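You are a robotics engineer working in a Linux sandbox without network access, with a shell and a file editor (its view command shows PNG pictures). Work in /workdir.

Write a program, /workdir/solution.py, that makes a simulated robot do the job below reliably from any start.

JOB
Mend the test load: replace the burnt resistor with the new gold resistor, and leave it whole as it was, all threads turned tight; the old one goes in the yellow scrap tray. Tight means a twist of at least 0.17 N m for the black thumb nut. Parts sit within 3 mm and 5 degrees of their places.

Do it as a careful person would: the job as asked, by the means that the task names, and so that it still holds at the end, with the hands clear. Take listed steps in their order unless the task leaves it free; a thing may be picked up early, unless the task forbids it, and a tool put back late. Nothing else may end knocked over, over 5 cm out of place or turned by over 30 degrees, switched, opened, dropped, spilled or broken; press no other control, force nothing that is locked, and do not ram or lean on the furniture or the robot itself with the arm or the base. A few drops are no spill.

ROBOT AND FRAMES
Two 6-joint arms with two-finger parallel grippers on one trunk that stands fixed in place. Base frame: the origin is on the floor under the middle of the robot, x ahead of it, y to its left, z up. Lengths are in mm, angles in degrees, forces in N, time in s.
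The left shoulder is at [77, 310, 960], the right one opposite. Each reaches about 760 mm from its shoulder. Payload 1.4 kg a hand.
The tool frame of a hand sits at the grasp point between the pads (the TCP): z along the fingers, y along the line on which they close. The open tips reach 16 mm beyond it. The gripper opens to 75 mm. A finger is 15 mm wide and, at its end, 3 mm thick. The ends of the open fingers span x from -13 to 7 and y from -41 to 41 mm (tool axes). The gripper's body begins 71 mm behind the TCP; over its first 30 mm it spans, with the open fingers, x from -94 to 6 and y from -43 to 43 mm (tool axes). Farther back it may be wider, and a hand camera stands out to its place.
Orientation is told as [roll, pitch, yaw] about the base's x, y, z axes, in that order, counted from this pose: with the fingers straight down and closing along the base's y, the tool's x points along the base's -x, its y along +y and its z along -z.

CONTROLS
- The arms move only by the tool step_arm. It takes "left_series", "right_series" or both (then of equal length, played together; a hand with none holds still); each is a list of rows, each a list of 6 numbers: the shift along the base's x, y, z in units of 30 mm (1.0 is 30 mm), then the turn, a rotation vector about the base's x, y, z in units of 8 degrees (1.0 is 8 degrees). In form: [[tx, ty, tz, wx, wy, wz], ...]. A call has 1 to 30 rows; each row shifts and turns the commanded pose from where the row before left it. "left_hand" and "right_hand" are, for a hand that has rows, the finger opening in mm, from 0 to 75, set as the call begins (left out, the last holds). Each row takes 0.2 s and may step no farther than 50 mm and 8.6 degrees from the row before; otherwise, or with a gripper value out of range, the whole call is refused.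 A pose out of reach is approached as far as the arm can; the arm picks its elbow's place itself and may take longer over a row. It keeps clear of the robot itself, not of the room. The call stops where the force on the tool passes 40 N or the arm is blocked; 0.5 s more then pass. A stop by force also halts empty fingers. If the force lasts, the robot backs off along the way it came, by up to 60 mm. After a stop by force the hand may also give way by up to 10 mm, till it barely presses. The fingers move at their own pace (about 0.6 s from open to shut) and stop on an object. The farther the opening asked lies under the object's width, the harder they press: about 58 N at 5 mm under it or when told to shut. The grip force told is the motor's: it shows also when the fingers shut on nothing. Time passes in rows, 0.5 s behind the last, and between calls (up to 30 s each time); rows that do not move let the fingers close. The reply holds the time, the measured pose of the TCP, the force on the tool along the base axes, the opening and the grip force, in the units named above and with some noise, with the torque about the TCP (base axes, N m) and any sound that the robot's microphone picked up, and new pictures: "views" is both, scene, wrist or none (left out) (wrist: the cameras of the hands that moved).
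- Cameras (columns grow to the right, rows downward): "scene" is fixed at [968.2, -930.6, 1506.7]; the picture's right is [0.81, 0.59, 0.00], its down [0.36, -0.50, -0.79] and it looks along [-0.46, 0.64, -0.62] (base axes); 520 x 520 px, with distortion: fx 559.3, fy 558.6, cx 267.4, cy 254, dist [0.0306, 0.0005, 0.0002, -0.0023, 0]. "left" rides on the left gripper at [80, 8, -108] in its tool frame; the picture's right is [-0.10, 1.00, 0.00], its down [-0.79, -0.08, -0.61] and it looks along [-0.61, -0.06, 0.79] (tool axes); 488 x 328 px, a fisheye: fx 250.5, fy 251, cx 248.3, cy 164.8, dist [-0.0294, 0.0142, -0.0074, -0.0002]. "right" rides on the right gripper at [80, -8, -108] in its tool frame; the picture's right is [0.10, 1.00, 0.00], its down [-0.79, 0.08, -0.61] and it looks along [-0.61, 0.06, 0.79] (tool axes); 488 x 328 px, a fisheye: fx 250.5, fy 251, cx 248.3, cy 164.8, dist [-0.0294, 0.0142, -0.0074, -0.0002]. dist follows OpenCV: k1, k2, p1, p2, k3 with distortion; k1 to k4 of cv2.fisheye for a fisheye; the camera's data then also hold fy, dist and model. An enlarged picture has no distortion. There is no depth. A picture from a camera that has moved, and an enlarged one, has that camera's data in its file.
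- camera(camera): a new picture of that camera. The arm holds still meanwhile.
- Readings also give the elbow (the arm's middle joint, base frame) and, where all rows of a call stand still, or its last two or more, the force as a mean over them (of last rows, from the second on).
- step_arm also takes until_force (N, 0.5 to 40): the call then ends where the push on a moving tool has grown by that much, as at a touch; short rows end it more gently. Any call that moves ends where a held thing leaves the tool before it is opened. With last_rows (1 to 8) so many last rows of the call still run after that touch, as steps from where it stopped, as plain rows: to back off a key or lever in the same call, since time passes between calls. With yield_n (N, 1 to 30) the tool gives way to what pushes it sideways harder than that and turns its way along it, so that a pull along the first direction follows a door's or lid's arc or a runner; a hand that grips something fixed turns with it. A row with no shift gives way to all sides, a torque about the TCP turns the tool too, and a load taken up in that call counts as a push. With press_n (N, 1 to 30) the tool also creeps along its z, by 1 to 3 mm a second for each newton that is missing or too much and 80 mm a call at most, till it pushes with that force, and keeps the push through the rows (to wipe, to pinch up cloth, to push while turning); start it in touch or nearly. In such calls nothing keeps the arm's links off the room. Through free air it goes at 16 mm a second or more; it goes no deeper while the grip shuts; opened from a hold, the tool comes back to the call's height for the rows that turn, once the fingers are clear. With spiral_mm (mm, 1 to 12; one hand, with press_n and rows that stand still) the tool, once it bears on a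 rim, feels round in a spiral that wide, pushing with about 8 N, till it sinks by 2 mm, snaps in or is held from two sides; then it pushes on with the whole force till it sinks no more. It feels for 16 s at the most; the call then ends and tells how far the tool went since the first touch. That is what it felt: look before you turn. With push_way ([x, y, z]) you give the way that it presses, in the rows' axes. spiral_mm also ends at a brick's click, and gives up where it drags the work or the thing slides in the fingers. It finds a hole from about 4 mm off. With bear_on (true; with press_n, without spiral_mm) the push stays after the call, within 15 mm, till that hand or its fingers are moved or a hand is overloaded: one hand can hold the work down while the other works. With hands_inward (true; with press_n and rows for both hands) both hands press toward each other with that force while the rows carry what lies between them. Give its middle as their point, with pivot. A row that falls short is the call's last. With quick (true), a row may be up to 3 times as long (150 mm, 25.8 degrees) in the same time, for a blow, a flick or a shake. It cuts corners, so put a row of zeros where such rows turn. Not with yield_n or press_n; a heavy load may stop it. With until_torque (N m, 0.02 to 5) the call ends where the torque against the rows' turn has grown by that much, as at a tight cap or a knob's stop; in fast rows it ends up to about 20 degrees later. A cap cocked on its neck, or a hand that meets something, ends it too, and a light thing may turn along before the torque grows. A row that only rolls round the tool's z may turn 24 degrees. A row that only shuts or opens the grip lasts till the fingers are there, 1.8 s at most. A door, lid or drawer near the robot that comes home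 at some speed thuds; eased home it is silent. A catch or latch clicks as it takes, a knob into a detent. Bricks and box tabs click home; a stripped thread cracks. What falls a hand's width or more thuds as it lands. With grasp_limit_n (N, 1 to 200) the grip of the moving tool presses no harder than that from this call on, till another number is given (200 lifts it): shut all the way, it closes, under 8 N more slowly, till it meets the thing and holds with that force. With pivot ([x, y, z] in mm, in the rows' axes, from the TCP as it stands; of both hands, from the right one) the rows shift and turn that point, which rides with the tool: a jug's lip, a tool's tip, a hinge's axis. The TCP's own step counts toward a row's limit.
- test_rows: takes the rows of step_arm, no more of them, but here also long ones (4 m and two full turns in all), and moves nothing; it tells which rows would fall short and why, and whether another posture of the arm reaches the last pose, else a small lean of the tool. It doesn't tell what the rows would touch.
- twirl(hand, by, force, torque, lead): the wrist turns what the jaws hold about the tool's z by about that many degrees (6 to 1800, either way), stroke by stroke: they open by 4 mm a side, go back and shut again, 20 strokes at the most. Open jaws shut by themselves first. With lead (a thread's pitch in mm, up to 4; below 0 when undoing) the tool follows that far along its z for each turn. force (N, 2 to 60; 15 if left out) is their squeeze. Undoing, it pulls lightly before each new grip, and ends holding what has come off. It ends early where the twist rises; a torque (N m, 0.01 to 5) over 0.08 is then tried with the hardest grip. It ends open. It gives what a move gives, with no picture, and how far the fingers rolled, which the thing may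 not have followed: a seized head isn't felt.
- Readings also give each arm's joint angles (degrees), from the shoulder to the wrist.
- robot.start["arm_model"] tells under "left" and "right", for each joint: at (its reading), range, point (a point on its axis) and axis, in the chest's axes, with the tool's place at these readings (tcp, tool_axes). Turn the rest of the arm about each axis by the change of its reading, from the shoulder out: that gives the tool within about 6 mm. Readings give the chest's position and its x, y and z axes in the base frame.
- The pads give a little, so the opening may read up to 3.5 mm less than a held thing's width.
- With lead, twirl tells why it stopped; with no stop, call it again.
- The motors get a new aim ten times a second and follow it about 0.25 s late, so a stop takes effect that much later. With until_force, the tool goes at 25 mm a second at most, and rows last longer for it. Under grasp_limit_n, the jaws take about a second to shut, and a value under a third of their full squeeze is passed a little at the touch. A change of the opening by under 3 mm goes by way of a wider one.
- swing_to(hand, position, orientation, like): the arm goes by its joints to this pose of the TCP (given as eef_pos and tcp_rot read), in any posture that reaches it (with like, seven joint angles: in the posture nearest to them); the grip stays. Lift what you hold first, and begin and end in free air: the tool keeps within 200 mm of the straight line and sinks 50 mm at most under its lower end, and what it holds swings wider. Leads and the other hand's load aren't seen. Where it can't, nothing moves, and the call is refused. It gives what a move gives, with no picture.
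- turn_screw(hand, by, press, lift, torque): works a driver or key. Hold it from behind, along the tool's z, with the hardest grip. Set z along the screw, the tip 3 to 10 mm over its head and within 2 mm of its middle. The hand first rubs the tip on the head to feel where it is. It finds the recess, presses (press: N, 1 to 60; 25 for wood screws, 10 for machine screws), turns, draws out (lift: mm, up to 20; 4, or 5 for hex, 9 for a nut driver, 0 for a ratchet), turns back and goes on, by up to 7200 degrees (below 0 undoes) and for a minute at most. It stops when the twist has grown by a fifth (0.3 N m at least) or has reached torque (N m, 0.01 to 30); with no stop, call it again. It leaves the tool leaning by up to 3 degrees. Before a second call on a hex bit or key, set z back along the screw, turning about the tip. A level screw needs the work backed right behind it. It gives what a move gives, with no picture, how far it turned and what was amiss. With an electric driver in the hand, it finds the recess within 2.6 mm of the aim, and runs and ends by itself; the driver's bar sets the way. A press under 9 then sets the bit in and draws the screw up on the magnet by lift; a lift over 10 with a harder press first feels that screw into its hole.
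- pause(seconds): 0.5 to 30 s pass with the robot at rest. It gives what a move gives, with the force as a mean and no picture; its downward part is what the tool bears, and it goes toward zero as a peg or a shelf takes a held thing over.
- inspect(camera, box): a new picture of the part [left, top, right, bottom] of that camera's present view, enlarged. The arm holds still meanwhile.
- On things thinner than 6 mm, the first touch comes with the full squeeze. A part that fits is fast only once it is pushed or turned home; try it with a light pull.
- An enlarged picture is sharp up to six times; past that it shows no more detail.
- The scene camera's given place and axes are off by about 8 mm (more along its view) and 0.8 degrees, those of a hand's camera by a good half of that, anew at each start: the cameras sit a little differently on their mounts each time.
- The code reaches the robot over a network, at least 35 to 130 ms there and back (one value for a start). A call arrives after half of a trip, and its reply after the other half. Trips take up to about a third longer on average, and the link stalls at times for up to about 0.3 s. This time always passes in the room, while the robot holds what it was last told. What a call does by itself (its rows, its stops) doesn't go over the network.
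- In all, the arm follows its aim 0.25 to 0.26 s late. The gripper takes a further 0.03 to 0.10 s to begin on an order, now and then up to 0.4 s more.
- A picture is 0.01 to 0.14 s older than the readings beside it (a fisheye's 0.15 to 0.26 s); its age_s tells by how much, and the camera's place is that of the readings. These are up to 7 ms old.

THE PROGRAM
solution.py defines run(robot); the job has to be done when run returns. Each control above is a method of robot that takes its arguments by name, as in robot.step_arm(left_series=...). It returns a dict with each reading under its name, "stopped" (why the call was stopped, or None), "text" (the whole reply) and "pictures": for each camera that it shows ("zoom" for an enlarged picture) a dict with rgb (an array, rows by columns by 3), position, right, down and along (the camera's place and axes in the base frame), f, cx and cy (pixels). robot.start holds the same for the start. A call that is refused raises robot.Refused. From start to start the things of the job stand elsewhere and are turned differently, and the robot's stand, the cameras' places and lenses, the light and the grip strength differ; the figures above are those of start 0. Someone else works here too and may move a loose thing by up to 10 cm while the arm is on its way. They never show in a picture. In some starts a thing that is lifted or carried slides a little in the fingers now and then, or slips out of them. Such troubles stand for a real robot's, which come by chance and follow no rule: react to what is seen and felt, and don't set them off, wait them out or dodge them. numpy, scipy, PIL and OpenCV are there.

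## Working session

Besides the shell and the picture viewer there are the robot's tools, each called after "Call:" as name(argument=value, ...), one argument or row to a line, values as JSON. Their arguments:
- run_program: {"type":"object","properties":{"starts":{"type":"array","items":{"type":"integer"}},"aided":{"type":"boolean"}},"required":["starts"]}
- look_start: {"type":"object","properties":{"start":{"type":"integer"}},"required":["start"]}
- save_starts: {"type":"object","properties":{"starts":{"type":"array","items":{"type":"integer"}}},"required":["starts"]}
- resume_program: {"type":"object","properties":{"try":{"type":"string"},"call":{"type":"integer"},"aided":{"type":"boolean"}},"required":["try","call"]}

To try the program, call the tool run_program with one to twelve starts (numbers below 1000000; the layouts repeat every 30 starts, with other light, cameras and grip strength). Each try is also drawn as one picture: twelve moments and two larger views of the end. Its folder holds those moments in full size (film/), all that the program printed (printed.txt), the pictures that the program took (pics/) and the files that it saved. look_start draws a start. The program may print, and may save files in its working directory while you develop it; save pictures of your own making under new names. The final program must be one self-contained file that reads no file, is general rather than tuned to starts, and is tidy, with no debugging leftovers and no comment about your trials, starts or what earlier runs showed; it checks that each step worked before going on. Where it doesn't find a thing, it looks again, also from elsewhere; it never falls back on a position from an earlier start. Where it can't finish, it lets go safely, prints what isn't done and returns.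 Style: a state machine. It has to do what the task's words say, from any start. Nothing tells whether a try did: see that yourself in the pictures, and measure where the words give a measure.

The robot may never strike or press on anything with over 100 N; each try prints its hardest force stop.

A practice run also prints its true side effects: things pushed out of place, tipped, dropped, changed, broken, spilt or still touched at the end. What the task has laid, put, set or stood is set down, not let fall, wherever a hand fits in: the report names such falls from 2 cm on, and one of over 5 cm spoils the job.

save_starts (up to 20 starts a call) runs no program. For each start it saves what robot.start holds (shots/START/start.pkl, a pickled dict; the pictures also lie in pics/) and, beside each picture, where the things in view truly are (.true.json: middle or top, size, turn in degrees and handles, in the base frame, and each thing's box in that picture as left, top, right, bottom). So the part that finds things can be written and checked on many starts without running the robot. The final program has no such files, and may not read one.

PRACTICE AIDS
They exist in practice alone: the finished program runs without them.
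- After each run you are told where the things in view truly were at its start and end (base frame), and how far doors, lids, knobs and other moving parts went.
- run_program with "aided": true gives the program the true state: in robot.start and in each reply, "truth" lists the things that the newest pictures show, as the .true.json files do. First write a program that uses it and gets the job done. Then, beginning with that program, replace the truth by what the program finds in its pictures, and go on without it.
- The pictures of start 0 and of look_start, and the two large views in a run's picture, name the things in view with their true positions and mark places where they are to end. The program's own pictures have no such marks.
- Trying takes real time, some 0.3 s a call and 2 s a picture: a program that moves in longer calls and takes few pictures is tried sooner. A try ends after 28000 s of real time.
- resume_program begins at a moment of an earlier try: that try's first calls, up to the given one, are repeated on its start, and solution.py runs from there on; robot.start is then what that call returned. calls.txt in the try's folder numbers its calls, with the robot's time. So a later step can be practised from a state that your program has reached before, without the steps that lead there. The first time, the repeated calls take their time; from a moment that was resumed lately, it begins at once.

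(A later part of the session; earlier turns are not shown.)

```bash
cd /workdir && cat src/g_bench.py
```

```text
# ------------------------------------------------------------------ the things on the bench

def is_red(r, g, b):
    return (r > 1.7 * g) & (r > 1.7 * b) & (r > 50)


def is_gold(r, g, b):
    return (r > 1.7 * b) & (g > 1.45 * b) & (g > .55 * r) & (r > 50)


def is_teal(r, g, b):
    return (g > 1.3 * r) & (b > 1.3 * r)


def is_dark(r, g, b):
    brightest = np.maximum(r, np.maximum(g, b))
    return brightest < .6 * cv2.medianBlur(np.clip(brightest, 0, 255).astype(np.uint8), 41)


def patches(mask):
    """The rows and columns of each connected patch of a mask, the largest first."""
    count, labels = cv2.connectedComponents(mask.astype(np.uint8))
    return [np.argwhere(labels == 1 + index) for index in np.argsort(-np.bincount(labels.ravel())[1:])[:30]]


def outline_of(points, shape):
    """Middle and size of the least rectangle round level points, and the heading that lays a shape along it."""
    middle, size, angle = cv2.minAreaRect(points[:, :2].astype(np.float32))
    extent = np.ptp(shape.corners, axis=0)
    return np.array(middle), np.sort(size), wrap(angle + 90 * ((size[0] > size[1]) != (extent[0] > extent[1])), 180)


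def misfit(shape, a, b):
    """How far, at most, a shape's corners lie apart in two poses: sideways and in height."""
    shifts = apply(a, shape.corners) - apply(b, shape.corners)
    return np.hypot(*shifts[:, :2].T).max(), np.abs(shifts[:, 2]).max()


def rolled(place, angle, yaw=0.0):
    """A resistor's pose after a roll about its long axis and a turn about its own upright."""
    return place @ about(10 * UP, [angle, 0, 0]) @ flat(0, 0, 0, yaw)


def label_of(view, place):
    """The print on a resistor's label, with a mean of zero and a norm of one."""
    grid = np.stack(np.meshgrid(np.arange(-22, 22.1, .5), np.arange(-5, 5.1, .5), [20.5]), -1)[:, :, 0]
    ink = cv2.GaussianBlur(view.colours(apply(place, grid))[..., :2].sum(2), (0, 0), 1.6)
    return unit(ink - ink.mean() + 1e-6)


Grip = namedtuple("Grip", "yaw width opening tips")    # tips: their height over the part's underside
Way = namedtuple("Way", "cost grip hold")              # hold: the part's pose in the tool frame
Goal = namedtuple("Goal", "cost pose")


class Part:
    """A loose thing. entry: how far it rises from its seat before it is free. support: what a fit of it must have."""

    def __init__(self, name, shape, colour, support, grips=(), seat=None, entry=0.0):
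        self.name, self.shape, self.colour, self.support, self.grips = name, shape, colour, support, grips
        self.seat, self.entry, self.seated = seat, entry, seat is not None
        self.place, self.hold = seat, None


MAP_STEP = 2.0
MAP = np.stack(np.meshgrid(np.arange(-200, 201, MAP_STEP), np.arange(-360, 551, MAP_STEP), indexing="ij"), -1)
OFF_BOARD = (np.abs(MAP - [-10, 0]) - [85, 235]).max(2)
LOOKOUTS = ((-30, 150), (-30, -100), (-90, 20), (0, 300), (70, 60), (50, -200), (-90, 250), (-90, -200))
LEVELS = (BOARD_TOP, 0.0, SOCKET_FLOOR, SINK_SEAT, NUT_SEAT)
LEANS = (22, 15, 29, 8, 36, -24, -34)


class Bench:
    """Knows where the things are, looks for them and plans the hand's way among them."""

    def __init__(self, arm):
        self.arm, self.case, self.label = arm, case_shape(()), None
        across = [Grip(yaw, 18, 32, 8.5) for yaw in (0, 180)]
        along = [Grip(yaw, 56, 72, 4) for yaw in (-90, 90)]
        self.nuts = [Part(f"{name} thumb nut", NUT, is_dark, .4, [Grip(yaw, 24, 44, 3.5) for yaw in range(0, 360, 30)],
                          flat(0, side * STUD_Y, NUT_SEAT), STUD_TOP - NUT_SEAT)
                     for name, side in (("left", 1), ("right", -1))]
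        self.cover = Part("cover", COVER, is_red, .6, [Grip(yaw, 56, 72, 7.5) for yaw in (0, 180)],
                          flat(0, 0, COVER_SEAT), STUD_TOP - COVER_SEAT)
        self.sink = Part("heat sink", SINK, is_dark, .25, [Grip(yaw, 36, 54, 3.5) for yaw in (-90, 90)],
                         flat(0, 0, SINK_SEAT), STUD_TOP - SINK_SEAT)
        self.burnt = Part("burnt resistor", BURNT, is_dark, .3, across + along, None, SOCKET_RIM - SOCKET_FLOOR)
        self.spare = Part("new resistor", RESISTOR, is_gold, .45, across + along, None, SOCKET_RIM - SOCKET_FLOOR)
        self.tray = Part("scrap tray", TRAY_OUTLINE, is_gold, .5)
        self.parts = [*self.nuts, self.cover, self.sink, self.burnt, self.spare, self.tray]

    def where(self, part):
        return part.place if part.hold is None else self.arm.tool @ part.hold

    def others(self, part=None):
        """The shapes and poses of the case and of all known things but this one."""
        return [(self.case, np.eye(4))] + [(TRAY if other is self.tray else other.shape, self.where(other))
                                           for other in self.parts if other is not part and other.place is not None]

    # ---- seeing

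    def sight_case(self, search=4.0):
        """Corrects the calibration by a look at the cover, or at the case while that is open."""
        if self.cover.seated:
            shape, place, others = COVER, self.cover.seat, self.others(self.cover)
        else:
            shape, place, others = self.case, np.eye(4), self.others()[1:]
        for reach in (search, search + 12):
            view = self.arm.look_at(apply(place, shape.corners), reach + 4)
            fit = view.fit(shape, place, [6, 6, 6, 2, 2, 2], others, reach, reach / 4, 1.5 + reach / 8)
            if fit.support > .6 and fit.count > 70:
                self.arm.calibration.learn(view, fit, place)
                return view
        raise Setback("the case does not show where it should be")

    def fitted(self, part, view, guess, search, slant):
        """A part's fit to a picture. slant: by how many degrees it may lean otherwise than guessed."""
        spread, others = [search, search, 2 + slant / 2, slant, slant, max(search, slant)], self.others(part)
        if part is not self.spare or part.hold is not None or part.seated:
            return view.fit(part.shape, guess, spread, others, search, 0 if part.shape is NUT else search)
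        block = view.fit(BLOCK, guess, spread, others, search, search, 2.5)
        if self.label is None or block.support < .3:
            return block
        place = max((rolled(block.pose, *turn) for turn in product((0, 90, -90, 180), (0, 180))),
                    key=lambda place: self.likeness(view, place))
        return view.fit(RESISTOR, place, [2, 2, 2, 3, 3, 3], others)

    def likeness(self, view, place):
        """How well the new resistor's label agrees with a pose. A face that can't be seen may bear it."""
        if unit(view.eye - apply(place, 20 * UP)) @ place[:3, 2] < .25:
            return .4 + .05 * place[2, 2]
        return max((label_of(view, place @ pose([x, y, 0])) * self.label).sum()
                   for x, y in product((-1.5, 0, 1.5), (-1, 0, 1)))

    def see(self, part, search=5.0):
        """Measures a part's pose near the one that it is thought to have. Returns the view."""
        guess = self.where(part)
        level = part.hold is None and tilt(resting(part)) < .1
        for reach, slant in ((search, .7 if level else 3), (search + 10, 12)):
            view = self.arm.look_at(apply(guess, part.shape.corners), reach + 6)
            fit = self.fitted(part, view, guess, reach, slant)
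            if fit.support > part.support and fit.count > 20:
                self.take(part, view, fit)
                return view
        raise Setback(f"the {part.name} does not show where it should be")

    def take(self, part, view, fit):
        """Notes a part's fitted pose. One that lies nearly level is taken to lie level."""
        part.place = fit.pose
        if part.hold is not None:
            part.hold = inverse(view.tool) @ fit.pose
        elif tilt(resting(part)) < (5 if part.shape in (NUT, RESISTOR, BURNT) else 2):
            upright = resting(part)[:3, 2]
            middle = apply(fit.pose, part.shape.corners.mean(0))
            part.place = about(middle, np.degrees(np.cross(upright, UP))) @ fit.pose

    def look_down_on(self, point, height=160.0, square=False):
        """Brings the camera over a point: facing away from the arm's foot, or square to the work frame."""
        point = np.r_[point[:2], height]
        yaw = 0.0 if square else self.arm.bearing(point)
        spot = point - 55 * rot([0, 0, yaw])[:, 0]
        empty = all(part.hold is None for part in self.parts)
        self.travel(self.arm.over(spot, yaw - self.arm.bearing(spot)), 0 if empty and square else None)

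    def ground(self, view, level, others=()):
        """The bench as seen from straight above: red, green and blue at a level, and where that level shows."""
        points = np.dstack([MAP, np.full(MAP.shape[:2], level)])
        return view.colours(points).transpose(2, 0, 1)[:3], view.sees(points.reshape(-1, 3), others).reshape(MAP.shape[:2])

    def guesses(self, part, view):
        """For each patch of the part's colour and about its size, the poses that the part may have."""
        size = np.sort(np.ptp(part.shape.corners, axis=0)[:2])
        half = part.shape.corners[:, 2].max() / 2
        known = [(TRAY_OUTLINE if shape is TRAY and part is not self.burnt else shape, place)
                 for shape, place in self.others(part) if shape is not self.case or part is self.tray]
        colours, seen = self.ground(view, BOARD_TOP + half, [(shape, place) for shape, place in known
                                                             if shape is not COVER or part.shape is not NUT])
        found = []
        for patch in patches(cv2.morphologyEx((part.colour(*colours) & seen).astype(np.uint8), cv2.MORPH_CLOSE, None)):
            middle, extent, yaw = outline_of(MAP[tuple(patch.T)], part.shape)
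            if (extent > .6 * size).all() and (extent < 1.25 * size + 25).all():
                pixel = view.project(np.r_[middle, BOARD_TOP + half])
                spots = [view.on_plane(pixel, level + half)[0] - half * UP for level in LEVELS]
                places = [flat(*spot, yaw) for spot in spots if spot[2] < 10 or (np.abs(spot[:2]) < [55, 95]).all()]
                found.append((np.abs(np.log(extent / (size + 4))).sum(), places))
        return [places for _, places in sorted(found, key=lambda item: item[0])[:4]]

    def find(self, part, first):
        """Looks for a part near a first spot, and then all over the bench."""
        part.place, part.seated = None, False
        for spot in [first, *sorted(LOOKOUTS, key=lambda spot: length(np.subtract(first, spot)))]:
            self.look_down_on(spot)
            for places in self.guesses(part, self.arm.look()):
                view = self.arm.look_at(np.vstack([apply(place, part.shape.corners) for place in places]), 20)
                fit = best(self.fitted(part, view, place, 10, 12) for place in places)
                if fit.support > part.support and fit.count > 20:
                    self.take(part, view, fit)
                    return self.judge_seat(part, view)
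        raise Setback(f"the {part.name} is not to be found")

    def locate(self, part):
        """Makes sure where a part lies, and whether it is in its seat."""
        if part.place is not None:
            self.look_down_on(part.place[:2, 3], part.place[2, 3] + 90)
            with suppress(Setback):
                if (np.abs(part.place[:2, 3]) < [50, 90]).all():
                    view = self.sight_case(8)
                    if part is self.burnt and part.seated and self.is_sooty(view, part.seat):
                        return
                return self.judge_seat(part, self.see(part, 8))
        self.find(part, LOOKOUTS[0] if part.place is None else part.place[:2, 3])

    def is_sooty(self, view, place):
        """Whether the top of a resistor at this place is much darker than those of the sound ones."""
        top = np.stack(np.meshgrid(np.linspace(-24, 24, 13), np.linspace(-6, 6, 5), [20]), -1)[:, :, 0]
        shades = [np.median(view.colours(apply(flat(0, y, SOCKET_FLOOR), top))[..., 1]) for y in SOCKET_YS]
        return np.median(view.colours(apply(place, top))[..., 1]) < .45 * max(shades)

    def judge_seat(self, part, view):
        """Notes whether a part just seen is in its seat; for a nut, whether it is on its stud and how high."""
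        if part.seat is None:
            return
        middle = part.shape.corners.mean(0)
        ray, target = apply(part.place, middle) - view.eye, apply(part.seat, middle)
        if part.shape is NUT:
            nearest = view.eye + ray * ((target - view.eye)[:2] @ ray[:2]) / (ray[:2] @ ray[:2])
            part.seated = length((nearest - target)[:2]) < 2.5 and -2 < nearest[2] - target[2] < THREAD_LENGTH + 1.2
            place = raised(part.seat, nearest[2] - target[2])
        else:
            depth = np.clip(length(target - view.eye) - length(ray), -2.5, 2.5)
            sideways, upward = min(misfit(part.shape, pose(depth * unit(ray)) @ part.place, part.seat @ flat(0, 0, 0, turn))
                                   for turn in (0, 180))
            part.seated, place = sideways < 2.5 and upward < 2, part.seat
        if part.seated:
            part.place = place

    def read_sockets(self):
        """Tells the burnt resistor from the sound ones by the ends that show beside the heat sink."""
        view = self.sight_case(8)
        end = np.stack(np.meshgrid(np.linspace(-26, -21, 4), np.linspace(-5, 5, 5), [SINK_SEAT]), -1)[:, :, 0]
        golds = [np.mean(view.colours(end + [0, y, 0]) @ GOLD) for y in SOCKET_YS]
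        sound = [y for y, gold in zip(SOCKET_YS, golds) if gold > .5 * max(golds)]
        if len(sound) != len(SOCKET_YS) - 1:
            raise Setback("the burnt resistor is not to be told from the others")
        self.case = case_shape(sound)
        self.burnt.seat = self.burnt.place = self.spare.seat = flat(0, SOCKET_YS[np.argmin(golds)], SOCKET_FLOOR)
        self.burnt.seated = True

    def read_label(self):
        """Notes how the labels of the sound resistors read."""
        view = self.sight_case(8)
        self.label = unit(sum(label_of(view, flat(0, y, SOCKET_FLOOR)) for y in SOCKET_YS if y != self.spare.seat[1, 3]))

    # ---- planning

    def free_ground(self, view):
        """For the board's top and for the table, where a part may reach: bare ground, and a little over the board's edge."""
        colours, seen = self.ground(view, BOARD_TOP)
        teal = cv2.morphologyEx(is_teal(*colours).astype(np.uint8), cv2.MORPH_CLOSE, np.ones((5, 5))) > 0
        board = seen & np.where(OFF_BOARD < -6, teal, OFF_BOARD < 14)
        colours, seen = self.ground(view, 0.0)
        shades = np.log(np.stack([cv2.GaussianBlur(colour, (0, 0), 1) for colour in np.maximum(colours, 0)]) + 20)
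        plain = (np.max([np.hypot(*np.gradient(shade)) for shade in shades], 0) < .07) & (np.ptp(shades, axis=0) < .25)
        table = seen & plain & (OFF_BOARD > 0) & (np.abs(MAP[..., 0] + 10) < 105) & (MAP[..., 1] > 0)
        return {BOARD_TOP: cv2.erode(board.astype(np.uint8), np.ones((5, 5))) > 0,
                0.0: cv2.erode(table.astype(np.uint8), np.ones((13, 13))) > 0}

    def attitudes(self, part):
        """The ways, each with its cost, in which a part may be set down.

        The new resistor is to come nearer to the way it goes in. If it lies on a side, it is rolled so far that
        it tips over when let go, or else laid where the hand can roll it.
        """
        if part is not self.spare:
            return [Goal(0, flat(0, 0, 0, yaw)) for yaw in (range(0, 360, 30) if part.shape is NUT else (0, 90, -90))]
        roll = np.degrees(np.arctan2(part.place[2, 1], part.place[2, 2]))
        if abs(roll) < 45:
            return [Goal(abs(yaw) / 10 + 20 * (abs(yaw) > 60), flat(0, 0, 0, yaw)) for yaw in range(-180, 180, 20)]
        lying = 90 * round(roll / 90)
        return [Goal(cost + abs(yaw) / 30, flat(0, 0, 0, yaw) @ pose(rotation=rot([lying - by * np.sign(roll), 0, 0])))
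                for cost, by, yaws in ((0, 70, range(-180, 180, 20)), (8, 60, range(-180, 180, 20)), (60, 0, (0, 180)))
                for yaw in yaws]

    def parking(self, part):
        """Free places near the case where a part can be set down."""
        self.look_down_on((-45, 90 if part.shape is NUT else 240), 190, square=True)
        free, goals = self.free_ground(self.arm.look()), []
        open_ground = np.ones(MAP.shape[:2], np.uint8)
        for other in self.parts:
            if other is not part and other.place is not None and not other.seated:
                cv2.fillConvexPoly(open_ground, footprint(apply(other.place, other.shape.corners)[:, :2] - MAP[0, 0]), 0)
        elbow_room = 22 * (part is self.spare)
        room = cv2.distanceTransform(open_ground, cv2.DIST_L2, 5) * MAP_STEP - elbow_room
        room[(np.abs(MAP) < np.add([60, 106], elbow_room)).all(2)] = 0
        for (cost, attitude), (level, bare) in product(self.attitudes(part), free.items()):
            corners = apply(attitude, part.shape.corners)
            kernel = cv2.fillConvexPoly(np.zeros((111, 111), np.uint8), footprint(corners[:, :2] + 55 * MAP_STEP), 1)
            gaps = cv2.erode(room * bare, kernel, borderValue=0)
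            fits = (gaps > 8) & ((OFF_BOARD < -18) | (level == 0))
            spots = MAP[fits]
            costs = cost + np.hypot(*spots.T) / 20 + np.maximum(25 - gaps[fits], 0) / 2 + 8 * (level == 0)
            for _ in range(5):
                if len(spots):
                    spot = spots[np.argmin(costs)]
                    goals.append(Goal(costs.min(), pose([*spot, level - corners[:, 2].min()]) @ attitude))
                    apart = np.hypot(*(spots - spot).T) > 25
                    spots, costs = spots[apart], costs[apart]
        return goals

    def tray_places(self):
        """Where the burnt resistor can lie in the tray."""
        places = [flat(x, y, TRAY_FLOOR, yaw) for x, y, yaw in product((0, -18, 18), (0, -15, 15), range(0, 360, 15))]
        return [Goal(length(place[:2, 3]) / 5, self.tray.place @ place)
                for place in places if (np.abs(apply(place, BURNT.corners)[:, :2]) < [50, 35]).all()]

    def is_in_tray(self, part):
        return (np.abs(apply(inverse(self.tray.place) @ part.place, 10 * UP) - [0, 0, 14]) < [50, 35, 10]).all()

    def is_aside(self, part):
        """Whether a part lies low and clear of the case."""
        return part.place[2, 3] < 14 and BRACKETS.gaps(apply(part.place, part.shape.probes()) * [1, 1, 0] + 14 * UP).min() > 2

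    def clearance(self, tool, width, part=None, carried=None):
        """The least gap between the hand, with what it carries, and all things but one part."""
        points = apply(tool, hand_probes(round(width)))
        if carried is not None:
            points = np.vstack([points, apply(tool @ carried.hold, carried.shape.probes())])
        points = points[points[:, 2] < max(100, points[:, 2].min() + 1)]
        things = [(BOARD, np.eye(4)), (BRACKETS, np.eye(4)), *self.others(part)]
        return min(points[:, 2].min(), *(shape.gaps(apply(inverse(place), points)).min() for shape, place in things))

    def allows(self, tool, grip, part):
        """Whether the hand can come down to a pose, with its fingers open."""
        return self.arm.reaches(tool, raised(tool, 45)) and self.clearance(raised(tool, 3), grip.opening, part) > 2.5

    def strain(self, tool):
        yaw, lean, _ = hand_angles(tool)
        return (wrap(yaw - self.arm.bearing(tool[:3, 3])) / 40) ** 2 + abs(lean - LEANS[0]) / 4 + 15 * (lean < 0)

    def ways_to_hold(self, part):
        """The holds that the hand can take on a part where it lies."""
        tools = [(grip, resting(part) @ hand_above(grip.tips, grip.yaw, lean)) for grip, lean in product(part.grips, LEANS)]
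        return [Way(self.strain(tool), grip, inverse(tool) @ part.place)
                for grip, tool in tools if self.allows(tool, grip, part)]

    def choose(self, part, ways, goals):
        """The easiest way to hold and the goal pose that go together; None for both if there are none."""
        pairs = [(way, goal, goal.pose @ inverse(way.hold)) for way, goal in product(ways, goals)]
        pairs.sort(key=lambda pair: pair[0].cost + pair[1].cost + self.strain(pair[2]))
        return next(((way, goal.pose) for way, goal, tool in pairs[:2000] if self.allows(tool, way.grip, part)),
                    (None, None))

    def travel(self, target, opening=None):
        """Moves to a pose, as low over the things in between as is safe."""
        arm = self.arm
        carried = next((part for part in self.parts if part.hold is not None), None)
        heights = [apply(tool, GRIP_POINT)[2] for tool in (arm.tool, target)]
        for level in np.arange(min(heights), 130, 12).tolist() + [130]:
            corners = [raised(tool, max(level - height, 0)) for tool, height in zip((arm.tool, target), heights)]
            if all(self.clearance(tool, max(arm.width, opening or 0), carried, carried) > 12
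                   for tool in arm.path(*corners, 15, 15)):
                break
        arm.go(*corners, target, opening=opening)


def resting(part):
    """A part's pose; for a resistor, rolled so that the face that it lies on counts as its underside."""
    angles = (0, 90, -90, 180) if part.shape in (RESISTOR, BURNT) else (0,)
    return min((rolled(part.place, angle) for angle in angles), key=tilt)


def footprint(points):
    """The outline of points, in cells of the map."""
    return cv2.convexHull(np.round(points[:, ::-1] / MAP_STEP).astype(np.int32))


@cache
def hand_probes(width):
    return np.vstack([Shape(finger_solids(width)).probes(4), Shape([GRIPPER_BODY, CAMERA_BODY]).probes(12)])
```

```bash
cd /workdir && cat src/h_swing.py && sed -n 1,220p src/i_job.py
```

```text
# ------------------------------------------------------------------ turning a nut

class Swing:
    """The hand's arc round a stud, from its low to its high yaw. A rise is the nut's height over its seat.

    The camera tells at both ends and in the middle where the stud lies for the arm in that posture.
    """

    def __init__(self, bench, nut, leans=(20, 24, 28, 32, 36)):
        self.bench, self.arm, self.nut, self.sightings = bench, bench.arm, nut, {}
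        self.grip = nut.grips[0]
        ranges = {lean: self.range(hand_above(self.grip.tips, 0, lean)) for lean in leans}
        lean = max(leans, key=lambda lean: np.ptp(ranges[lean]) - 3 * lean)
        self.hand, (self.low, self.high) = hand_above(self.grip.tips, 0, lean), ranges[lean]
        if self.high - self.low < 40:
            raise Setback("the hand has no room to turn the nut")

    def range(self, hand):
        centre, ends = self.nut.seat[:3, 3], []
        for way in (-10, 10):
            yaw = self.arm.bearing(centre)
            for _ in range(10):
                yaw += way * self.bench.allows(flat(*centre, yaw + way) @ hand, self.grip, self.nut)
            ends.append(yaw)
        spare = max(ends[1] - ends[0] - 180, 0) / 2
        return ends[0] + spare, ends[1] - spare

    def poses(self, yaws, rises):
        centres = [(self.arm.calibration.tool(joints) @ seen)[:3, 3] for joints, seen in self.sightings.values()]
        terms = np.polyfit(list(self.sightings), centres, 2) if len(centres) == 3 else [self.nut.seat[:3, 3]]
        return [flat(*(np.polyval(terms, yaw) + rise * UP), yaw) @ self.hand for yaw, rise in zip(yaws, rises)]

    def at(self, yaw, rise):
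        return self.poses([yaw], [rise])[0]

    def sight(self, yaw):
        view = self.bench.sight_case(6)
        self.sightings[yaw] = view.joints, inverse(view.tool) @ self.nut.seat

    def measure(self, start, end, rise, opening=None):
        """Runs through the arc without touching the nut, and comes back to its start."""
        self.bench.travel(self.at(start, rise + 25), opening)
        self.bench.sight_case(8)
        for yaw in (start, (start + end) / 2, end):
            self.arm.go(self.at(yaw, rise))
            self.sight(yaw)
        self.arm.go(self.at(start, rise))

    def arc(self, start, end, rises, step):
        count = int(np.ceil(abs(end - start) / step)) + 1
        return self.poses(np.linspace(start, end, count)[1:], np.linspace(*rises, count)[1:])

    def stroke(self, start, end, rise, force):
        """Grips the nut and turns it, following the thread. Returns its new rise."""
        new = float(np.clip(rise + (end - start) / 360 * THREAD_PITCH, 0, THREAD_LENGTH))
        self.arm.play(self.arc(start, end, (rise, new), 22), 0, wait=5, quick=True, grasp_limit_n=force)
        if abs(self.arm.width - self.grip.width) > 4:
            raise Setback("the fingers lost the nut")
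        self.nut.place = raised(self.nut.seat, new)
        return new

    def back(self, start, end, rise):
        """Lets go of the nut and swings back."""
        self.arm.play(self.arc(end, start, (rise, rise), 22), self.grip.opening - 4, wait=2, quick=True)

    def rise_seen(self):
        self.bench.sight_case()
        self.bench.judge_seat(self.nut, self.bench.see(self.nut))
        if not self.nut.seated:
            raise Setback("the nut is not on its stud")
        return float(np.clip(self.nut.place[2, 3] - NUT_SEAT, 0, THREAD_LENGTH))

    def twist(self):
        """The twist that the hand puts on the nut, clockwise."""
        turn = self.arm.calibration.origin[:3, :3]
        lever = (self.arm.tool[:3, 3] - self.nut.seat[:3, 3]) / 1000
        return (turn @ self.arm.moment + np.cross(lever, turn @ self.arm.force))[2]


# ------------------------------------------------------------------ the job

Step = namedtuple("Step", "words state part", defaults=[None])

CASE_LOOKOUTS = ((330, 130), (330, -20), (420, 60), (260, 250), (260, -100))    # in the base frame
NUDGES = ((0, 0), (1.2, 0), (-1.2, 0), (0, 1), (0, -1), (2.4, 0), (-2.4, 0))
FIRM_GRIP, LIGHT_GRIP = 40, 10
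TIGHT = 0.3
TRIES = 7


class Job:
    """The state machine. Each state is a method that returns the next; each step of the agenda names its first."""

    def __init__(self, robot):
        self.robot, self.arm = robot, Arm(robot, "left")
        self.bench = bench = Bench(self.arm)
        self.agenda = [Step("move the right hand out of the way", self.make_room),
                       Step("find the case", self.find_case),
                       Step("calibrate hand and camera", self.calibrate),
                       Step("find the scrap tray and the new resistor", self.survey),
                       *(Step(f"take off the {part.name}", self.take_out, part) for part in (*bench.nuts, bench.cover)),
                       Step("find the burnt resistor", self.find_burnt),
                       Step("take out the heat sink", self.take_out, bench.sink),
                       Step("read the labels", self.read_labels),
                       Step("put the burnt resistor in the scrap tray", self.scrap, bench.burnt),
                       *(Step(f"fit the {part.name}", self.put_in, part)
                         for part in (bench.spare, bench.sink, bench.cover, *bench.nuts)),
                       Step("take the hand clear", self.withdraw)]
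        self.tries = 0
        self.goals = self.goal = self.way = self.swing = None

    @property
    def part(self):
        return self.agenda[0].part

    def run(self):
        state = self.begin
        while state:
            try:
                state = state()
            except (Setback, self.robot.Refused) as setback:
                print(f"Could not {self.agenda[0].words}: {setback}")
                self.tries += 1
                state = self.recover if self.tries <= TRIES else self.give_up

    def begin(self):
        """Starts the present step, or starts it anew."""
        self.tries += 1 / 4
        return self.agenda[0].state if self.tries <= TRIES else self.give_up

    def finish(self):
        del self.agenda[0]
        self.tries, self.swing = 0, None
        return self.begin if self.agenda else None

    # ---- getting ready

    def make_room(self):
        right = Arm(self.robot, "right")
        if right.point[1] > -200:
            right.go(pose([230, -300, right.tool[2, 3]], FINGERS_DOWN))
        return self.finish

    def find_case(self):
        """Finds the red cover and sets the work frame by it."""
        arm, calibration = self.arm, self.arm.calibration
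        height = apply(self.arm.chain.tool, GRIP_POINT)[2]
        spots = [np.array([x, y, height]) for x, y in CASE_LOOKOUTS]
        for _ in range(2 * len(spots)):
            if not spots:
                break
            spot = spots.pop(0)
            arm.go(arm.over(spot, -arm.bearing(spot)), opening=0)
            view = arm.look()
            red = is_red(*cv2.GaussianBlur(view.image, (0, 0), .8).transpose(2, 0, 1)[:3])
            for patch in patches(cv2.morphologyEx(red.astype(np.uint8), cv2.MORPH_CLOSE, None))[:1]:
                middle, size, yaw = outline_of(view.on_plane(patch[:, ::-1], view.eye[2] - 300), COVER)
                scale = np.ptp(COVER.corners[:, 1]) / max(size[1], 1)
                guess = flat(*(view.eye + (np.r_[middle, view.eye[2] - 300] - view.eye) * scale), yaw)
                fit = view.fit(COVER, guess, [20, 20, 30, 6, 6, 6], reach=12)
                fit = view.fit(COVER, fit.pose, [20, 20, 30, 6, 6, 6], search=10, reach=3)
                if fit.support > .75 and fit.count > 220:
                    calibration.origin = inverse(flat(*(fit.pose[:3, 3] - COVER_SEAT * UP), heading(fit.pose)))
                    calibration.learn(calibration.place(view), fit._replace(pose=calibration.origin @ fit.pose),
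                                      self.bench.cover.seat)
                    return self.finish
                if len(patch) > 400 and .5 < scale < 2 and length(guess[:2, 3] - [70, 0] - spot[:2]) > 60:
                    spots.insert(0, np.r_[guess[:2, 3] - [70, 0], height])
        raise Setback("no red cover is to be seen")

    def calibrate(self):
        """Looks at the case from several sides, and at the fingertips against the bare board."""
        arm, calibration = self.arm, self.arm.calibration
        for point, turn in (((-20, 40, 170), 15), ((-10, 60, 135), -45), ((-30, -20, 135), 40)):
            arm.go(arm.over(np.array(point, float), turn), opening=60)
            self.bench.sight_case(16)
        tips = fingertip_shape(60)
        for point in ((-50, 160, 70), (-50, 200, 70), (-10, 150, 70), (-10, 200, 70)):
            arm.go(raised(arm.tool, max(120 - arm.point[2], 0)), *(raised(arm.over(np.array(point, float)), h) for h in (50, 0)))
            view = arm.look_at(apply(arm.tool, tips.corners), 20)
            view.camera, view.tool, view.hand = calibration.nominal_mount, np.eye(4), Shape([])
            fit = best(view.fit(tips, pose(depth * unit(GRIP_POINT - view.eye)), [8, 8, 8, .4, .4, .4], search=14)
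                       for depth in range(-18, 19, 6))
            if fit.support > .7:
                calibration.camera_shift = GRIP_POINT - apply(fit.pose, GRIP_POINT)
                calibration.update()
                arm.go(raised(arm.tool, 60), arm.over(np.array([-40.0, 40, 135])))
                self.bench.sight_case(12)
                return self.finish
        raise Setback("the fingertips do not show clearly")

    def survey(self):
        for part, lookout in ((self.bench.tray, (-20, -130)), (self.bench.spare, (-40, 120))):
            self.bench.find(part, lookout)
        return self.finish

    def find_burnt(self):
        self.bench.look_down_on((-10, 0), 130, square=True)
        self.bench.read_sockets()
        return self.finish

    def read_labels(self):
        self.bench.look_down_on((10, 0), 110, square=True)
        self.bench.read_label()
        return self.finish

    # ---- what is to be done with a part

    def take_out(self):
        part, bench = self.part, self.bench
        bench.locate(part)
        if bench.is_aside(part):
            return self.finish
        self.goals = bench.parking(part)
        return self.unscrew if part.shape is NUT and part.seated else self.plan_hold

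    def scrap(self):
        part, bench = self.part, self.bench
        bench.locate(part)
        if not part.seated:
            bench.locate(bench.tray)
            if bench.is_in_tray(part):
                return self.finish
        self.goals = bench.tray_places()
        return self.plan_hold

    def put_in(self):
        part, bench = self.part, self.bench
        bench.locate(part)
        if part.seated:
            return self.run_down if part.shape is NUT else self.finish
        turns = range(0, 360, 15) if part.shape is NUT else [0]
        self.goals = [Goal(0, part.seat @ flat(0, 0, 0, turn)) for turn in turns]
        ways = [way for way in bench.ways_to_hold(part)
                if way.grip.width == part.grips[0].width and hand_angles(inverse(way.hold))[1] > 0]
        self.way, _ = bench.choose(part, ways, self.goals)
        if self.way:
            return self.approach
        self.goals = bench.parking(part)
        return self.plan_hold

    # ---- picking and placing

    def plan_hold(self):
        self.way, _ = self.bench.choose(self.part, self.bench.ways_to_hold(self.part), self.goals)
        if not self.way:
            raise Setback(f"there is no way to take hold of the {self.part.name}")
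        return self.approach

    def approach(self):
        """Brings the open fingers over the part, and looks whether it still lies as planned."""
        part, bench = self.part, self.bench
        planned = part.place
        for height in (50, part.shape.corners[:, 2].max() - self.way.grip.tips + 6):
            tool = raised(part.place @ inverse(self.way.hold), height)
            if height == 50:
                bench.travel(tool, self.way.grip.opening)
            else:
                self.arm.go(tool, step=10)
            if part.seated:
                bench.sight_case()
            else:
                bench.see(part, 8)
            if part.shape is NUT:
                part.place = pose(part.place[:3, 3], planned[:3, :3]) if tilt(part.place) < 1 else part.place
            if max(misfit(part.shape, planned, part.place)) > 10:
                return self.begin
        return self.grasp

    def grasp(self):
        part, arm = self.part, self.arm
        tool = part.place @ inverse(self.way.hold)
        arm.go(raised(tool, arm.tool[2, 3] - tool[2, 3]), step=5)
        if not arm.feel(tool, 7, 3):
            raise Setback("the fingers met something")
        arm.shut(FIRM_GRIP)
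        part.hold = inverse(arm.tool) @ part.place
        self.check_hold()
        return self.lift

    def lift(self):
        """Draws the part straight up, without forcing it."""
        part, arm = self.part, self.arm
        if not arm.feel(raised(arm.tool, (part.entry if part.seated else 0) + 8), 4, 12 if part.shape is BURNT else 7):
            raise Setback(f"the {part.name} does not come up")
        part.seated = False
        arm.go(raised(arm.tool, 12), step=6)
        return self.carry

    def check_hold(self):
        if abs(self.arm.width - self.way.grip.width) > 4:
            raise Setback(f"the fingers do not hold the {self.part.name}")

    def carry(self):
        part, bench = self.part, self.bench
        self.check_hold()
        if part is bench.burnt:
            bench.locate(bench.tray)
            self.goals = bench.tray_places()
```

```bash
cd /workdir && sed -n 221,430p src/i_job.py; cat dev/dbg.py dev/mk.sh dev/extra.py tab.py dev/lib.py dev/sh.py
```

```text
        else:
            with suppress(Setback):
                bench.see(part)
        ways = [self.way._replace(hold=part.hold)]
        _, self.goal = bench.choose(part, ways, self.goals)
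        if self.goal is None:
            _, self.goal = bench.choose(part, ways, bench.parking(part))
        if self.goal is None:
            raise Setback(f"there is no place to put the {part.name}")
        to_seat = part.seat is not None and length((self.goal - part.seat)[:3, 3]) < 1
        if to_seat and part.shape is NUT:
            return self.start_thread
        bench.travel(raised(self.goal, part.entry + 20 if to_seat else 30) @ inverse(part.hold))
        self.check_hold()
        return self.insert if to_seat else self.set_down

    def set_down(self):
        """Lowers the part till it rests."""
        part, bench, arm = self.part, self.bench, self.arm
        if part is bench.burnt:
            before = bench.tray.place
            bench.see(bench.tray, 8)
            self.goal = bench.tray.place @ inverse(before) @ self.goal
        else:
            with suppress(Setback):
                bench.see(part)
        tool = self.goal @ inverse(part.hold)
        arm.go(raised(tool, 25), step=8)
        if not arm.feel(raised(tool, 7), 9, 4):
            raise Setback("something lies in the way")
        if arm.feel(raised(tool, -14), 2.5, 3):
            raise Setback("there is no ground under the part")
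        return self.let_go

    def align(self, target):
        """Brings the held part to a pose over the case, looking at both."""
        part, bench = self.part, self.bench
        for attempt in range(7):
            self.check_hold()
            bench.sight_case()
            bench.see(part)
            if part.shape is NUT:
                target = pose(target[:3, 3], rot([0, 0, heading(part.place)]))
            sideways, upward = misfit(part.shape, part.place, target)
            if sideways < .5 + .1 * attempt and upward < 1.5:
                return
            higher = max(part.place[2, 3] - target[2, 3] - 8, 0) if attempt == 0 else 0
            self.arm.go(raised(target, min(higher, 6)) @ inverse(part.hold), step=6)
        raise Setback(f"the {part.name} does not come into line")

    def insert(self):
        """Lowers the part into its seat; where it catches, tries a little to the side."""
        part, arm = self.part, self.arm
        for nudge in NUDGES:
            self.align(pose([*nudge, part.entry + 4]) @ self.goal)
            above = arm.tool
            arm.feel(raised(above, -part.entry - 20), 2.5, 4)
            if self.bench.where(part)[2, 3] - self.goal[2, 3] < 2.5:
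                return self.press_home if part is self.bench.spare else self.let_go
            arm.feel(raised(arm.tool, above[2, 3] - arm.tool[2, 3] + 1), 4, 7)
        raise Setback(f"the {part.name} does not go in")

    def press_home(self):
        """Presses the resistor into its socket and tries it with a light pull."""
        arm = self.arm
        for give in (7, 10, 12):
            arm.feel(raised(arm.tool, -20), 2, give)
            arm.relax()
            if not arm.feel(raised(arm.tool, 8), 1.5, 2.5):
                arm.feel(raised(arm.tool, -20), 3, give)
                return self.let_go
        raise Setback("the resistor does not snap in")

    def let_go(self):
        part, arm = self.part, self.arm
        arm.relax()
        part.place, part.hold = self.bench.where(part), None
        arm.open(self.way.grip.opening)
        arm.go(raised(arm.tool, 30), step=10)
        return self.begin

    # ---- the nuts

    def unscrew(self):
        """Turns the nut, stroke by stroke, till it lifts off."""
        nut, arm = self.part, self.arm
        self.swing = swing = Swing(self.bench, nut)
        ends = swing.low, swing.high
        swing.measure(*ends, nut.place[2, 3] - NUT_SEAT + 6, swing.grip.opening)
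        rise = swing.rise_seen()
        arm.go(swing.at(swing.low, rise), step=4)
        strokes = int((THREAD_LENGTH - rise + .3) / THREAD_PITCH * 360 / np.ptp(ends)) + 1
        for count in range(1, strokes + 5):
            rise = swing.stroke(*ends, rise, FIRM_GRIP if count == 1 else 16)
            if count >= strokes:
                hold = inverse(arm.tool) @ nut.place
                if arm.feel(raised(arm.tool, 8), 2, 3.5):
                    self.way, nut.hold, nut.seated = Way(0, swing.grip, hold), hold, False
                    arm.shut(FIRM_GRIP)
                    arm.go(raised(arm.tool, 12), step=6)
                    return self.carry
                arm.play([swing.at(swing.high, rise)])
            swing.back(*ends, rise)
            if count % 4 == 1:
                swing.sight(swing.low)
                arm.play([swing.at(swing.low, rise)])
        raise Setback("the nut does not come off")

    def start_thread(self):
        """Sets the nut on its stud, gives it a first turn and tries it with a light pull."""
        nut, arm, bench = self.part, self.arm, self.bench
        self.swing = swing = Swing(bench, nut, [round(hand_angles(inverse(nut.hold))[1])])
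        centred, top = swing.hand, THREAD_LENGTH + 6
        swing.measure(swing.high, swing.low, top + 5)
        for nudge in NUDGES:
            self.align(pose([*nudge, top]) @ nut.seat)
            swing.sight(swing.high)
            swing.hand = inverse(flat(*(nut.seat[:3, 3] + top * UP), swing.high)) @ raised(arm.tool, top + NUT_SEAT - nut.place[2, 3])
            arm.feel(swing.at(swing.high, 0), 1.5, 2)
            rise = THREAD_LENGTH - 2
            arm.play(swing.arc(swing.high, swing.low, (rise, rise - .5), 8))
            if not arm.feel(swing.at(swing.low, top), 2, 3):
                arm.relax()
                nut.hold, nut.seated, nut.place = None, True, raised(nut.seat, THREAD_LENGTH - .5)
                arm.open(swing.grip.opening)
                swing.hand = centred
                arm.go(swing.at(swing.high, THREAD_LENGTH))
                return self.run_down
            arm.go(swing.at(swing.high, top + 2))
        raise Setback("the thread does not take")

    def run_down(self):
        """Turns the nut down with a grip so light that it slips when the nut is seated."""
        nut, arm = self.part, self.arm
        if not self.swing:
            self.swing = Swing(self.bench, nut)
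            self.swing.measure(self.swing.high, self.swing.low, nut.place[2, 3] - NUT_SEAT + 6, self.swing.grip.opening)
        swing = self.swing
        ends = swing.high, swing.low
        for _ in range(12):
            rise = swing.rise_seen()
            swing.sight(swing.high)
            arm.go(swing.at(swing.high, rise), step=4)
            if rise < .7:
                return self.tighten
            for _ in range(np.clip(int(rise / THREAD_PITCH * 360 / np.ptp(ends)), 1, 5)):
                rise = swing.stroke(*ends, rise, LIGHT_GRIP)
                swing.back(*ends, rise)
        raise Setback("the nut does not go down")

    def tighten(self):
        """Turns the nut on in small steps till the twist is well over what is asked."""
        arm, swing = self.arm, self.swing
        for _ in range(4):
            arm.shut(FIRM_GRIP)
            for yaw in np.arange(swing.high, swing.low, -4)[1:]:
                arm.play([swing.at(yaw, 0)])
                if swing.twist() > TIGHT:
                    arm.relax()
                    arm.open(swing.grip.opening)
                    arm.go(raised(arm.tool, 40), step=10)
                    return self.finish
            swing.back(swing.high, swing.low, 0)
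        raise Setback("the nut does not get tight")

    # ---- ends and setbacks

    def withdraw(self):
        self.bench.look_down_on((-20, 0), 190)
        print("The test load is mended.")
        return self.finish

    def recover(self):
        """Goes on with a part that is still held and free; else lets go, backs off and starts the step anew."""
        part, arm = self.part, self.arm
        arm.relax()
        self.swing = None
        if part and part.hold is not None:
            if abs(arm.width - self.way.grip.width) <= 4 and arm.feel(raised(arm.tool, part.entry + 8), 4, 7):
                part.seated = False
                return self.carry
            arm.relax()
            part.place, part.hold = self.bench.where(part), None
        if arm.squeeze > 3:
            arm.open(min(arm.width + 14, 75))
        arm.go(raised(arm.tool, np.clip(130 - arm.point[2], 0, 50)), step=10)
        return self.begin

    def give_up(self):
        """Sets down what is held, takes the hand clear and tells what is left undone."""
        part, arm = self.part, self.arm
        if part and part.hold is not None:
            with suppress(Setback, self.robot.Refused):
                _, goal = self.bench.choose(part, [self.way._replace(hold=part.hold)], self.bench.parking(part))
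                if goal is not None:
                    self.bench.travel(raised(goal, 15) @ inverse(part.hold))
            with suppress(Setback, self.robot.Refused):
                arm.feel(raised(arm.tool, -arm.point[2]), 3, 3)
        for move in (arm.relax, lambda: arm.open(min(arm.width + 14, 75)), lambda: arm.go(raised(arm.tool, 60), step=10)):
            with suppress(Setback, self.robot.Refused):
                move()
        print("Not done: " + "; ".join(step.words for step in self.agenda))


def run(robot):
    Job(robot).run()


# ---- dev-only logging
import pickle as _pk, time as _tm, os as _os, sys as _sys, glob as _glob, json as _json
DBG={'views':[],'calls':[],'fits':[]}
_G=globals()
class _Spy:
    def __init__(s,r): s._r=r; s.n=0
    def __getattr__(s,k):
        a=getattr(s._r,k)
        if not callable(a) or k=='Refused': return a
        def f(**kw):
            r=a(**kw); s.n+=1
            if 'truth' in r: DBG['truth']=r['truth']
            DBG['n']=s.n; DBG['clock']=r.get('clock',DBG.get('clock'))
            DBG['calls'].append((k,kw,{a:b for a,b in r.items() if a not in('pictures','text')}))
            if r.get('stopped'): say('STOP',r['stopped'][:250])
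            if r.get('heard'): say('SOUND',r['heard'])
            return r
        return f
_log=open('log.txt','w')
def say(*a):
    np.set_printoptions(precision=2,suppress=True,linewidth=200)
    _print(f"[{DBG.get('n',0)} {DBG.get('clock',0)}]",*[round(float(x),2) if isinstance(x,(float,np.floating)) else x for x in a],file=_log,flush=True)
_print=print
def print(*a): _print(*a); say('PRINT',*a)
_view=Arm.view
def _v(self,picture):
    v=_view(self,picture); v.n=DBG.get('n',0)
    DBG['views'].append(dict(n=v.n,joints=v.joints,width=self.width,camera=v.camera,tool=v.tool,truth=DBG.get('truth')))
    return v
Arm.view=_v
def _name(shape):
    if len(shape.solids)>8: return 'case%d'%len(shape.solids)
    return next((n for n,s in _G.items() if s is shape and n.isupper()),'tips')
_fit=View.fit
def _f(self,shape,guess,spread,others=(),*a,**k):
    r=_fit(self,shape,guess,spread,others,*a,**k); name=_name(shape)
    DBG['fits'].append((getattr(self,'n',0),name,guess,r.pose,r.support,r.count,self.camera.copy(),spread,[(_name(s),p) for s,p in others],a,k))
    say('  fit',name,r.pose[:3,3],rotvec(r.pose),'d',difference(guess,r.pose)[:3],'sup',r.support,r.count)
    return r
View.fit=_f
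_play=Arm.play
def _p(self,path,opening=None,wait=0,**k):
    r=_play(self,path,opening,wait,**k); who=_sys._getframe(1).f_code.co_name
    if who in('go','feel','relax','stroke','back'): who=_sys._getframe(2).f_code.co_name+'.'+who
    say('  ',who,'at',self.point.round(1),hand_angles(self.tool).round(),'err',difference(path[-1],self.tool).round(1) if path else '','F',self.force,'M',self.moment,'w',self.width,self.squeeze)
    return r
Arm.play=_p
_tw=Swing.twist
def _t(self):
    r=_tw(self); say('   twist %.3f'%r); return r
Swing.twist=_t
def _consts(): return {n:o for n,o in _G.items() if isinstance(o,(type,Shape)) and not n.startswith('_') or n.startswith('is_')}
class _P(_pk.Pickler):
    def persistent_id(s,o):
        if isinstance(o,_Spy): return 'robot'
        if isinstance(o,np.ndarray) and o.shape==(328,488,4): return 'image'
        return s.ids.get(id(o))
class _U(_pk.Unpickler):
    def persistent_load(s,k): return s.robot if k=='robot' else np.zeros((328,488,4),np.float32) if k=='image' else _G[k]
STATES=[n for n,f in vars(Job).items() if callable(f) and n not in('__init__','run','align','check_hold') and f.__code__.co_argcount==1]
def _wrap(n):
    f=getattr(Job,n)
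    def g(self):
        say('STATE',n,'|',self.agenda[0].words,'tries',self.tries)
        _os.makedirs('ckpt',exist_ok=True)
        with open('ckpt/%04d_%s.pkl'%(DBG.get('n',0),n),'wb') as o:
            p=_P(o); p.ids={id(v):k for k,v in _consts().items()}; p.dump(self)
        if n=='finish': _pk.dump(DBG,open('dbg.pkl','wb')); say('TRUTH',[(t['name'][:9],t['centre'],t.get('yaw'),t.get('tilt')) for t in DBG.get('truth') or [] if 'centre' in t and any(w in t['name'] for w in('nut','resistor','sink','cover','case','kit board','tray'))])
        if _os.path.exists('/workdir/tmp/ABORT') or _os.path.exists('ABORT'): raise RuntimeError('aborted')
        return f(self)
    g.__name__=n; setattr(Job,n,g)
START=int(_os.getcwd().split('start')[-1].split('_')[0]) if 'start' in _os.getcwd() else -1
if _os.path.exists('/workdir/dev/extra.py'): exec(open('/workdir/dev/extra.py').read())
for _n in STATES: _wrap(_n)
def run(robot):
    spy=_Spy(robot)
    try:
        if robot.start.get('clock',0)>0:
            path=open('/workdir/dev/resume.txt').read().strip(); u=_U(open(path,'rb')); u.robot=spy; job=u.load()
            n,state=_os.path.basename(path)[:-4].split('_',1); spy.n=DBG['n']=int(n)
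            first=[getattr(job,state)]; begin=job.begin
            job.begin=lambda: (delattr(job,'begin'),first[0])[1]
            job.run()
        else: Job(spy).run()
    except Exception:
        import traceback; t=traceback.format_exc(); say(t); print('CRASH',t[-300:])
    finally: _pk.dump(DBG,open('dbg.pkl','wb'))
#!/bin/sh
cd /workdir; cat src/[a-z]_*.py dev/dbg.py > solution.py; python -c "import ast;ast.parse(open('solution.py').read())"
if START==10: TIGHT=2.0
import json,pickle,sys
import numpy as np
def truth(s):
    out={}
    for c in ['scene','left','right']:
        for t in json.load(open(f'shots/{s}/pics/000_{c}.true.json'))['things']:
            k=(t['name'],tuple(t.get('centre',t.get('top',[]))))
            out.setdefault(k,dict(t,seen=[]))
            if 'box' in t: out[k]['seen'].append(c)
    return list(out.values())
if __name__=='__main__':
  for s in range(30):
    T=truth(s)
    st=pickle.load(open(f'shots/{s}/start.pkl','rb'))
    cov=[t for t in T if t['name']=='red vented cover']
    c=np.array(cov[0]['centre']) if cov else None
    g=[t for t in T if t['name']=='gold resistor' and t['centre'][2]!=826]
    b=[t for t in T if t['name']=='burnt resistor']
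    y=[t for t in T if t['name']=='yellow scrap tray']
    print(s,'cov',c,cov[0]['yaw'],''.join(x[0] for x in cov[0]['seen']),'| new',[(t['centre'],t['yaw'],t['tilt'],''.join(x[0] for x in t['seen'])) for t in g],'| b',[t['centre'][1]-c[1] for t in b],'| tray',[(t['centre'][:2],t['yaw']) for t in y],'| L',np.round(st['left_eef_pos']),'R',np.round(st['right_eef_pos']),np.round(st['right_tcp_rot']),'cam',np.round(st['pictures']['scene']['position']))
import glob,json,pickle,os,sys,time
sys.path[:0]=['/workdir/dev','/workdir']
from mont import mont
for f in sorted(glob.glob('/workdir/src/[a-z]_*.py')): exec(compile(open(f).read(),f,'exec'))
np.set_printoptions(precision=2,suppress=True,linewidth=200)
def loadpic(f):
    f=f[:-4] if f.endswith('.png') else f
    d=json.load(open(f+'.json')); d['rgb']=cv2.imread(f+'.png')[:,:,::-1].copy(); return d
def overlay(v,items,k=1,others=(),gain=1.):
    items=[(*i,others)[:3] for i in items]
    im=cv2.resize(np.clip(255*(v.image[:,:,2::-1]/255)**(1/gain),0,255).astype(np.uint8),None,fx=k,fy=k,interpolation=cv2.INTER_CUBIC)
    for j,(shape,place,others) in enumerate(items):
        rows=shape.edges(apply(inverse(place),v.eye)); P=apply(place,rows[:,:3]); ok=v.sees(P,others)
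        for u,o in zip(v.project(P),ok):
            if o: cv2.circle(im,tuple(np.round(((u+.5)*k-.5)*16).astype(int)),12,[(0,255,0),(255,0,255),(255,255,0),(0,128,255)][j%4],-1,cv2.LINE_AA,4)
    return im
class Run:
    def __init__(s,d):
        s.d='/workdir/runs/'+d; s.D=pickle.load(open(s.d+'/dbg.pkl','rb')); s.views={v['n']:v for v in s.D['views']}
        num=lambda f:int(os.path.basename(f).split('_')[0])
        fs=sorted([f for f in glob.glob(s.d+'/pics/*.png') if num(f)>0],key=num); s.files=dict(zip(sorted(s.views)[::-1],fs[::-1]))
        s.start=int(d.split('start')[1])
    def view(s,n):
        m=s.views[n]; v=View(loadpic(s.files[n]),m['width']); v.joints=m['joints']; v.camera=m['camera']; v.tool=m['tool']; v.truth=m['truth']; v.n=n; return v
    def fits(s,n=None,name=None): return [f for f in s.D['fits'] if (n is None or f[0]==n) and (name is None or f[1]==name)]
    def over(s,n,k=1,gain=1.):
        v=s.view(n); fs=s.fits(n)
        if fs: v.tool=fs[-1][6]@inverse(v.camera)@v.tool; v.camera=fs[-1][6]
        return overlay(v,[(globals()[f[1]],f[3]) for f in fs if f[1] in globals()],k,gain=gain)
    def calls(s,a,b):
        for i,(k,kw,r) in enumerate(s.D['calls'][a-1:b],a):
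            if 'left_eef_pos' in r: print(i,k,len(kw.get('left_series',[])),(np.sum(kw.get('left_series',[[0]*6]),0)*np.repeat([30,8],3)).round(1),r['left_eef_pos'],r['left_tcp_rot'],np.array(r['left_joint angles'])[MOVING_JOINTS].round(0),r['left_wrist_force'],r['left_width'],(r['stopped'] or '')[:40])
import sys; sys.path.insert(0,'/workdir/dev')
from lib import *
R=Run(sys.argv[1]); cols=int(sys.argv[2]); sz=int(sys.argv[3]); gain=float(sys.argv[4])
ns=[int(x) for x in sys.argv[5:]]
ns=[n for n in ns if n in R.views]
mont([R.over(n,2 if R.view(n).image.shape[0]<400 else 1,gain=gain) for n in ns],cols,(sz,int(sz*.8)),'tmp/a.jpg',ns)
```

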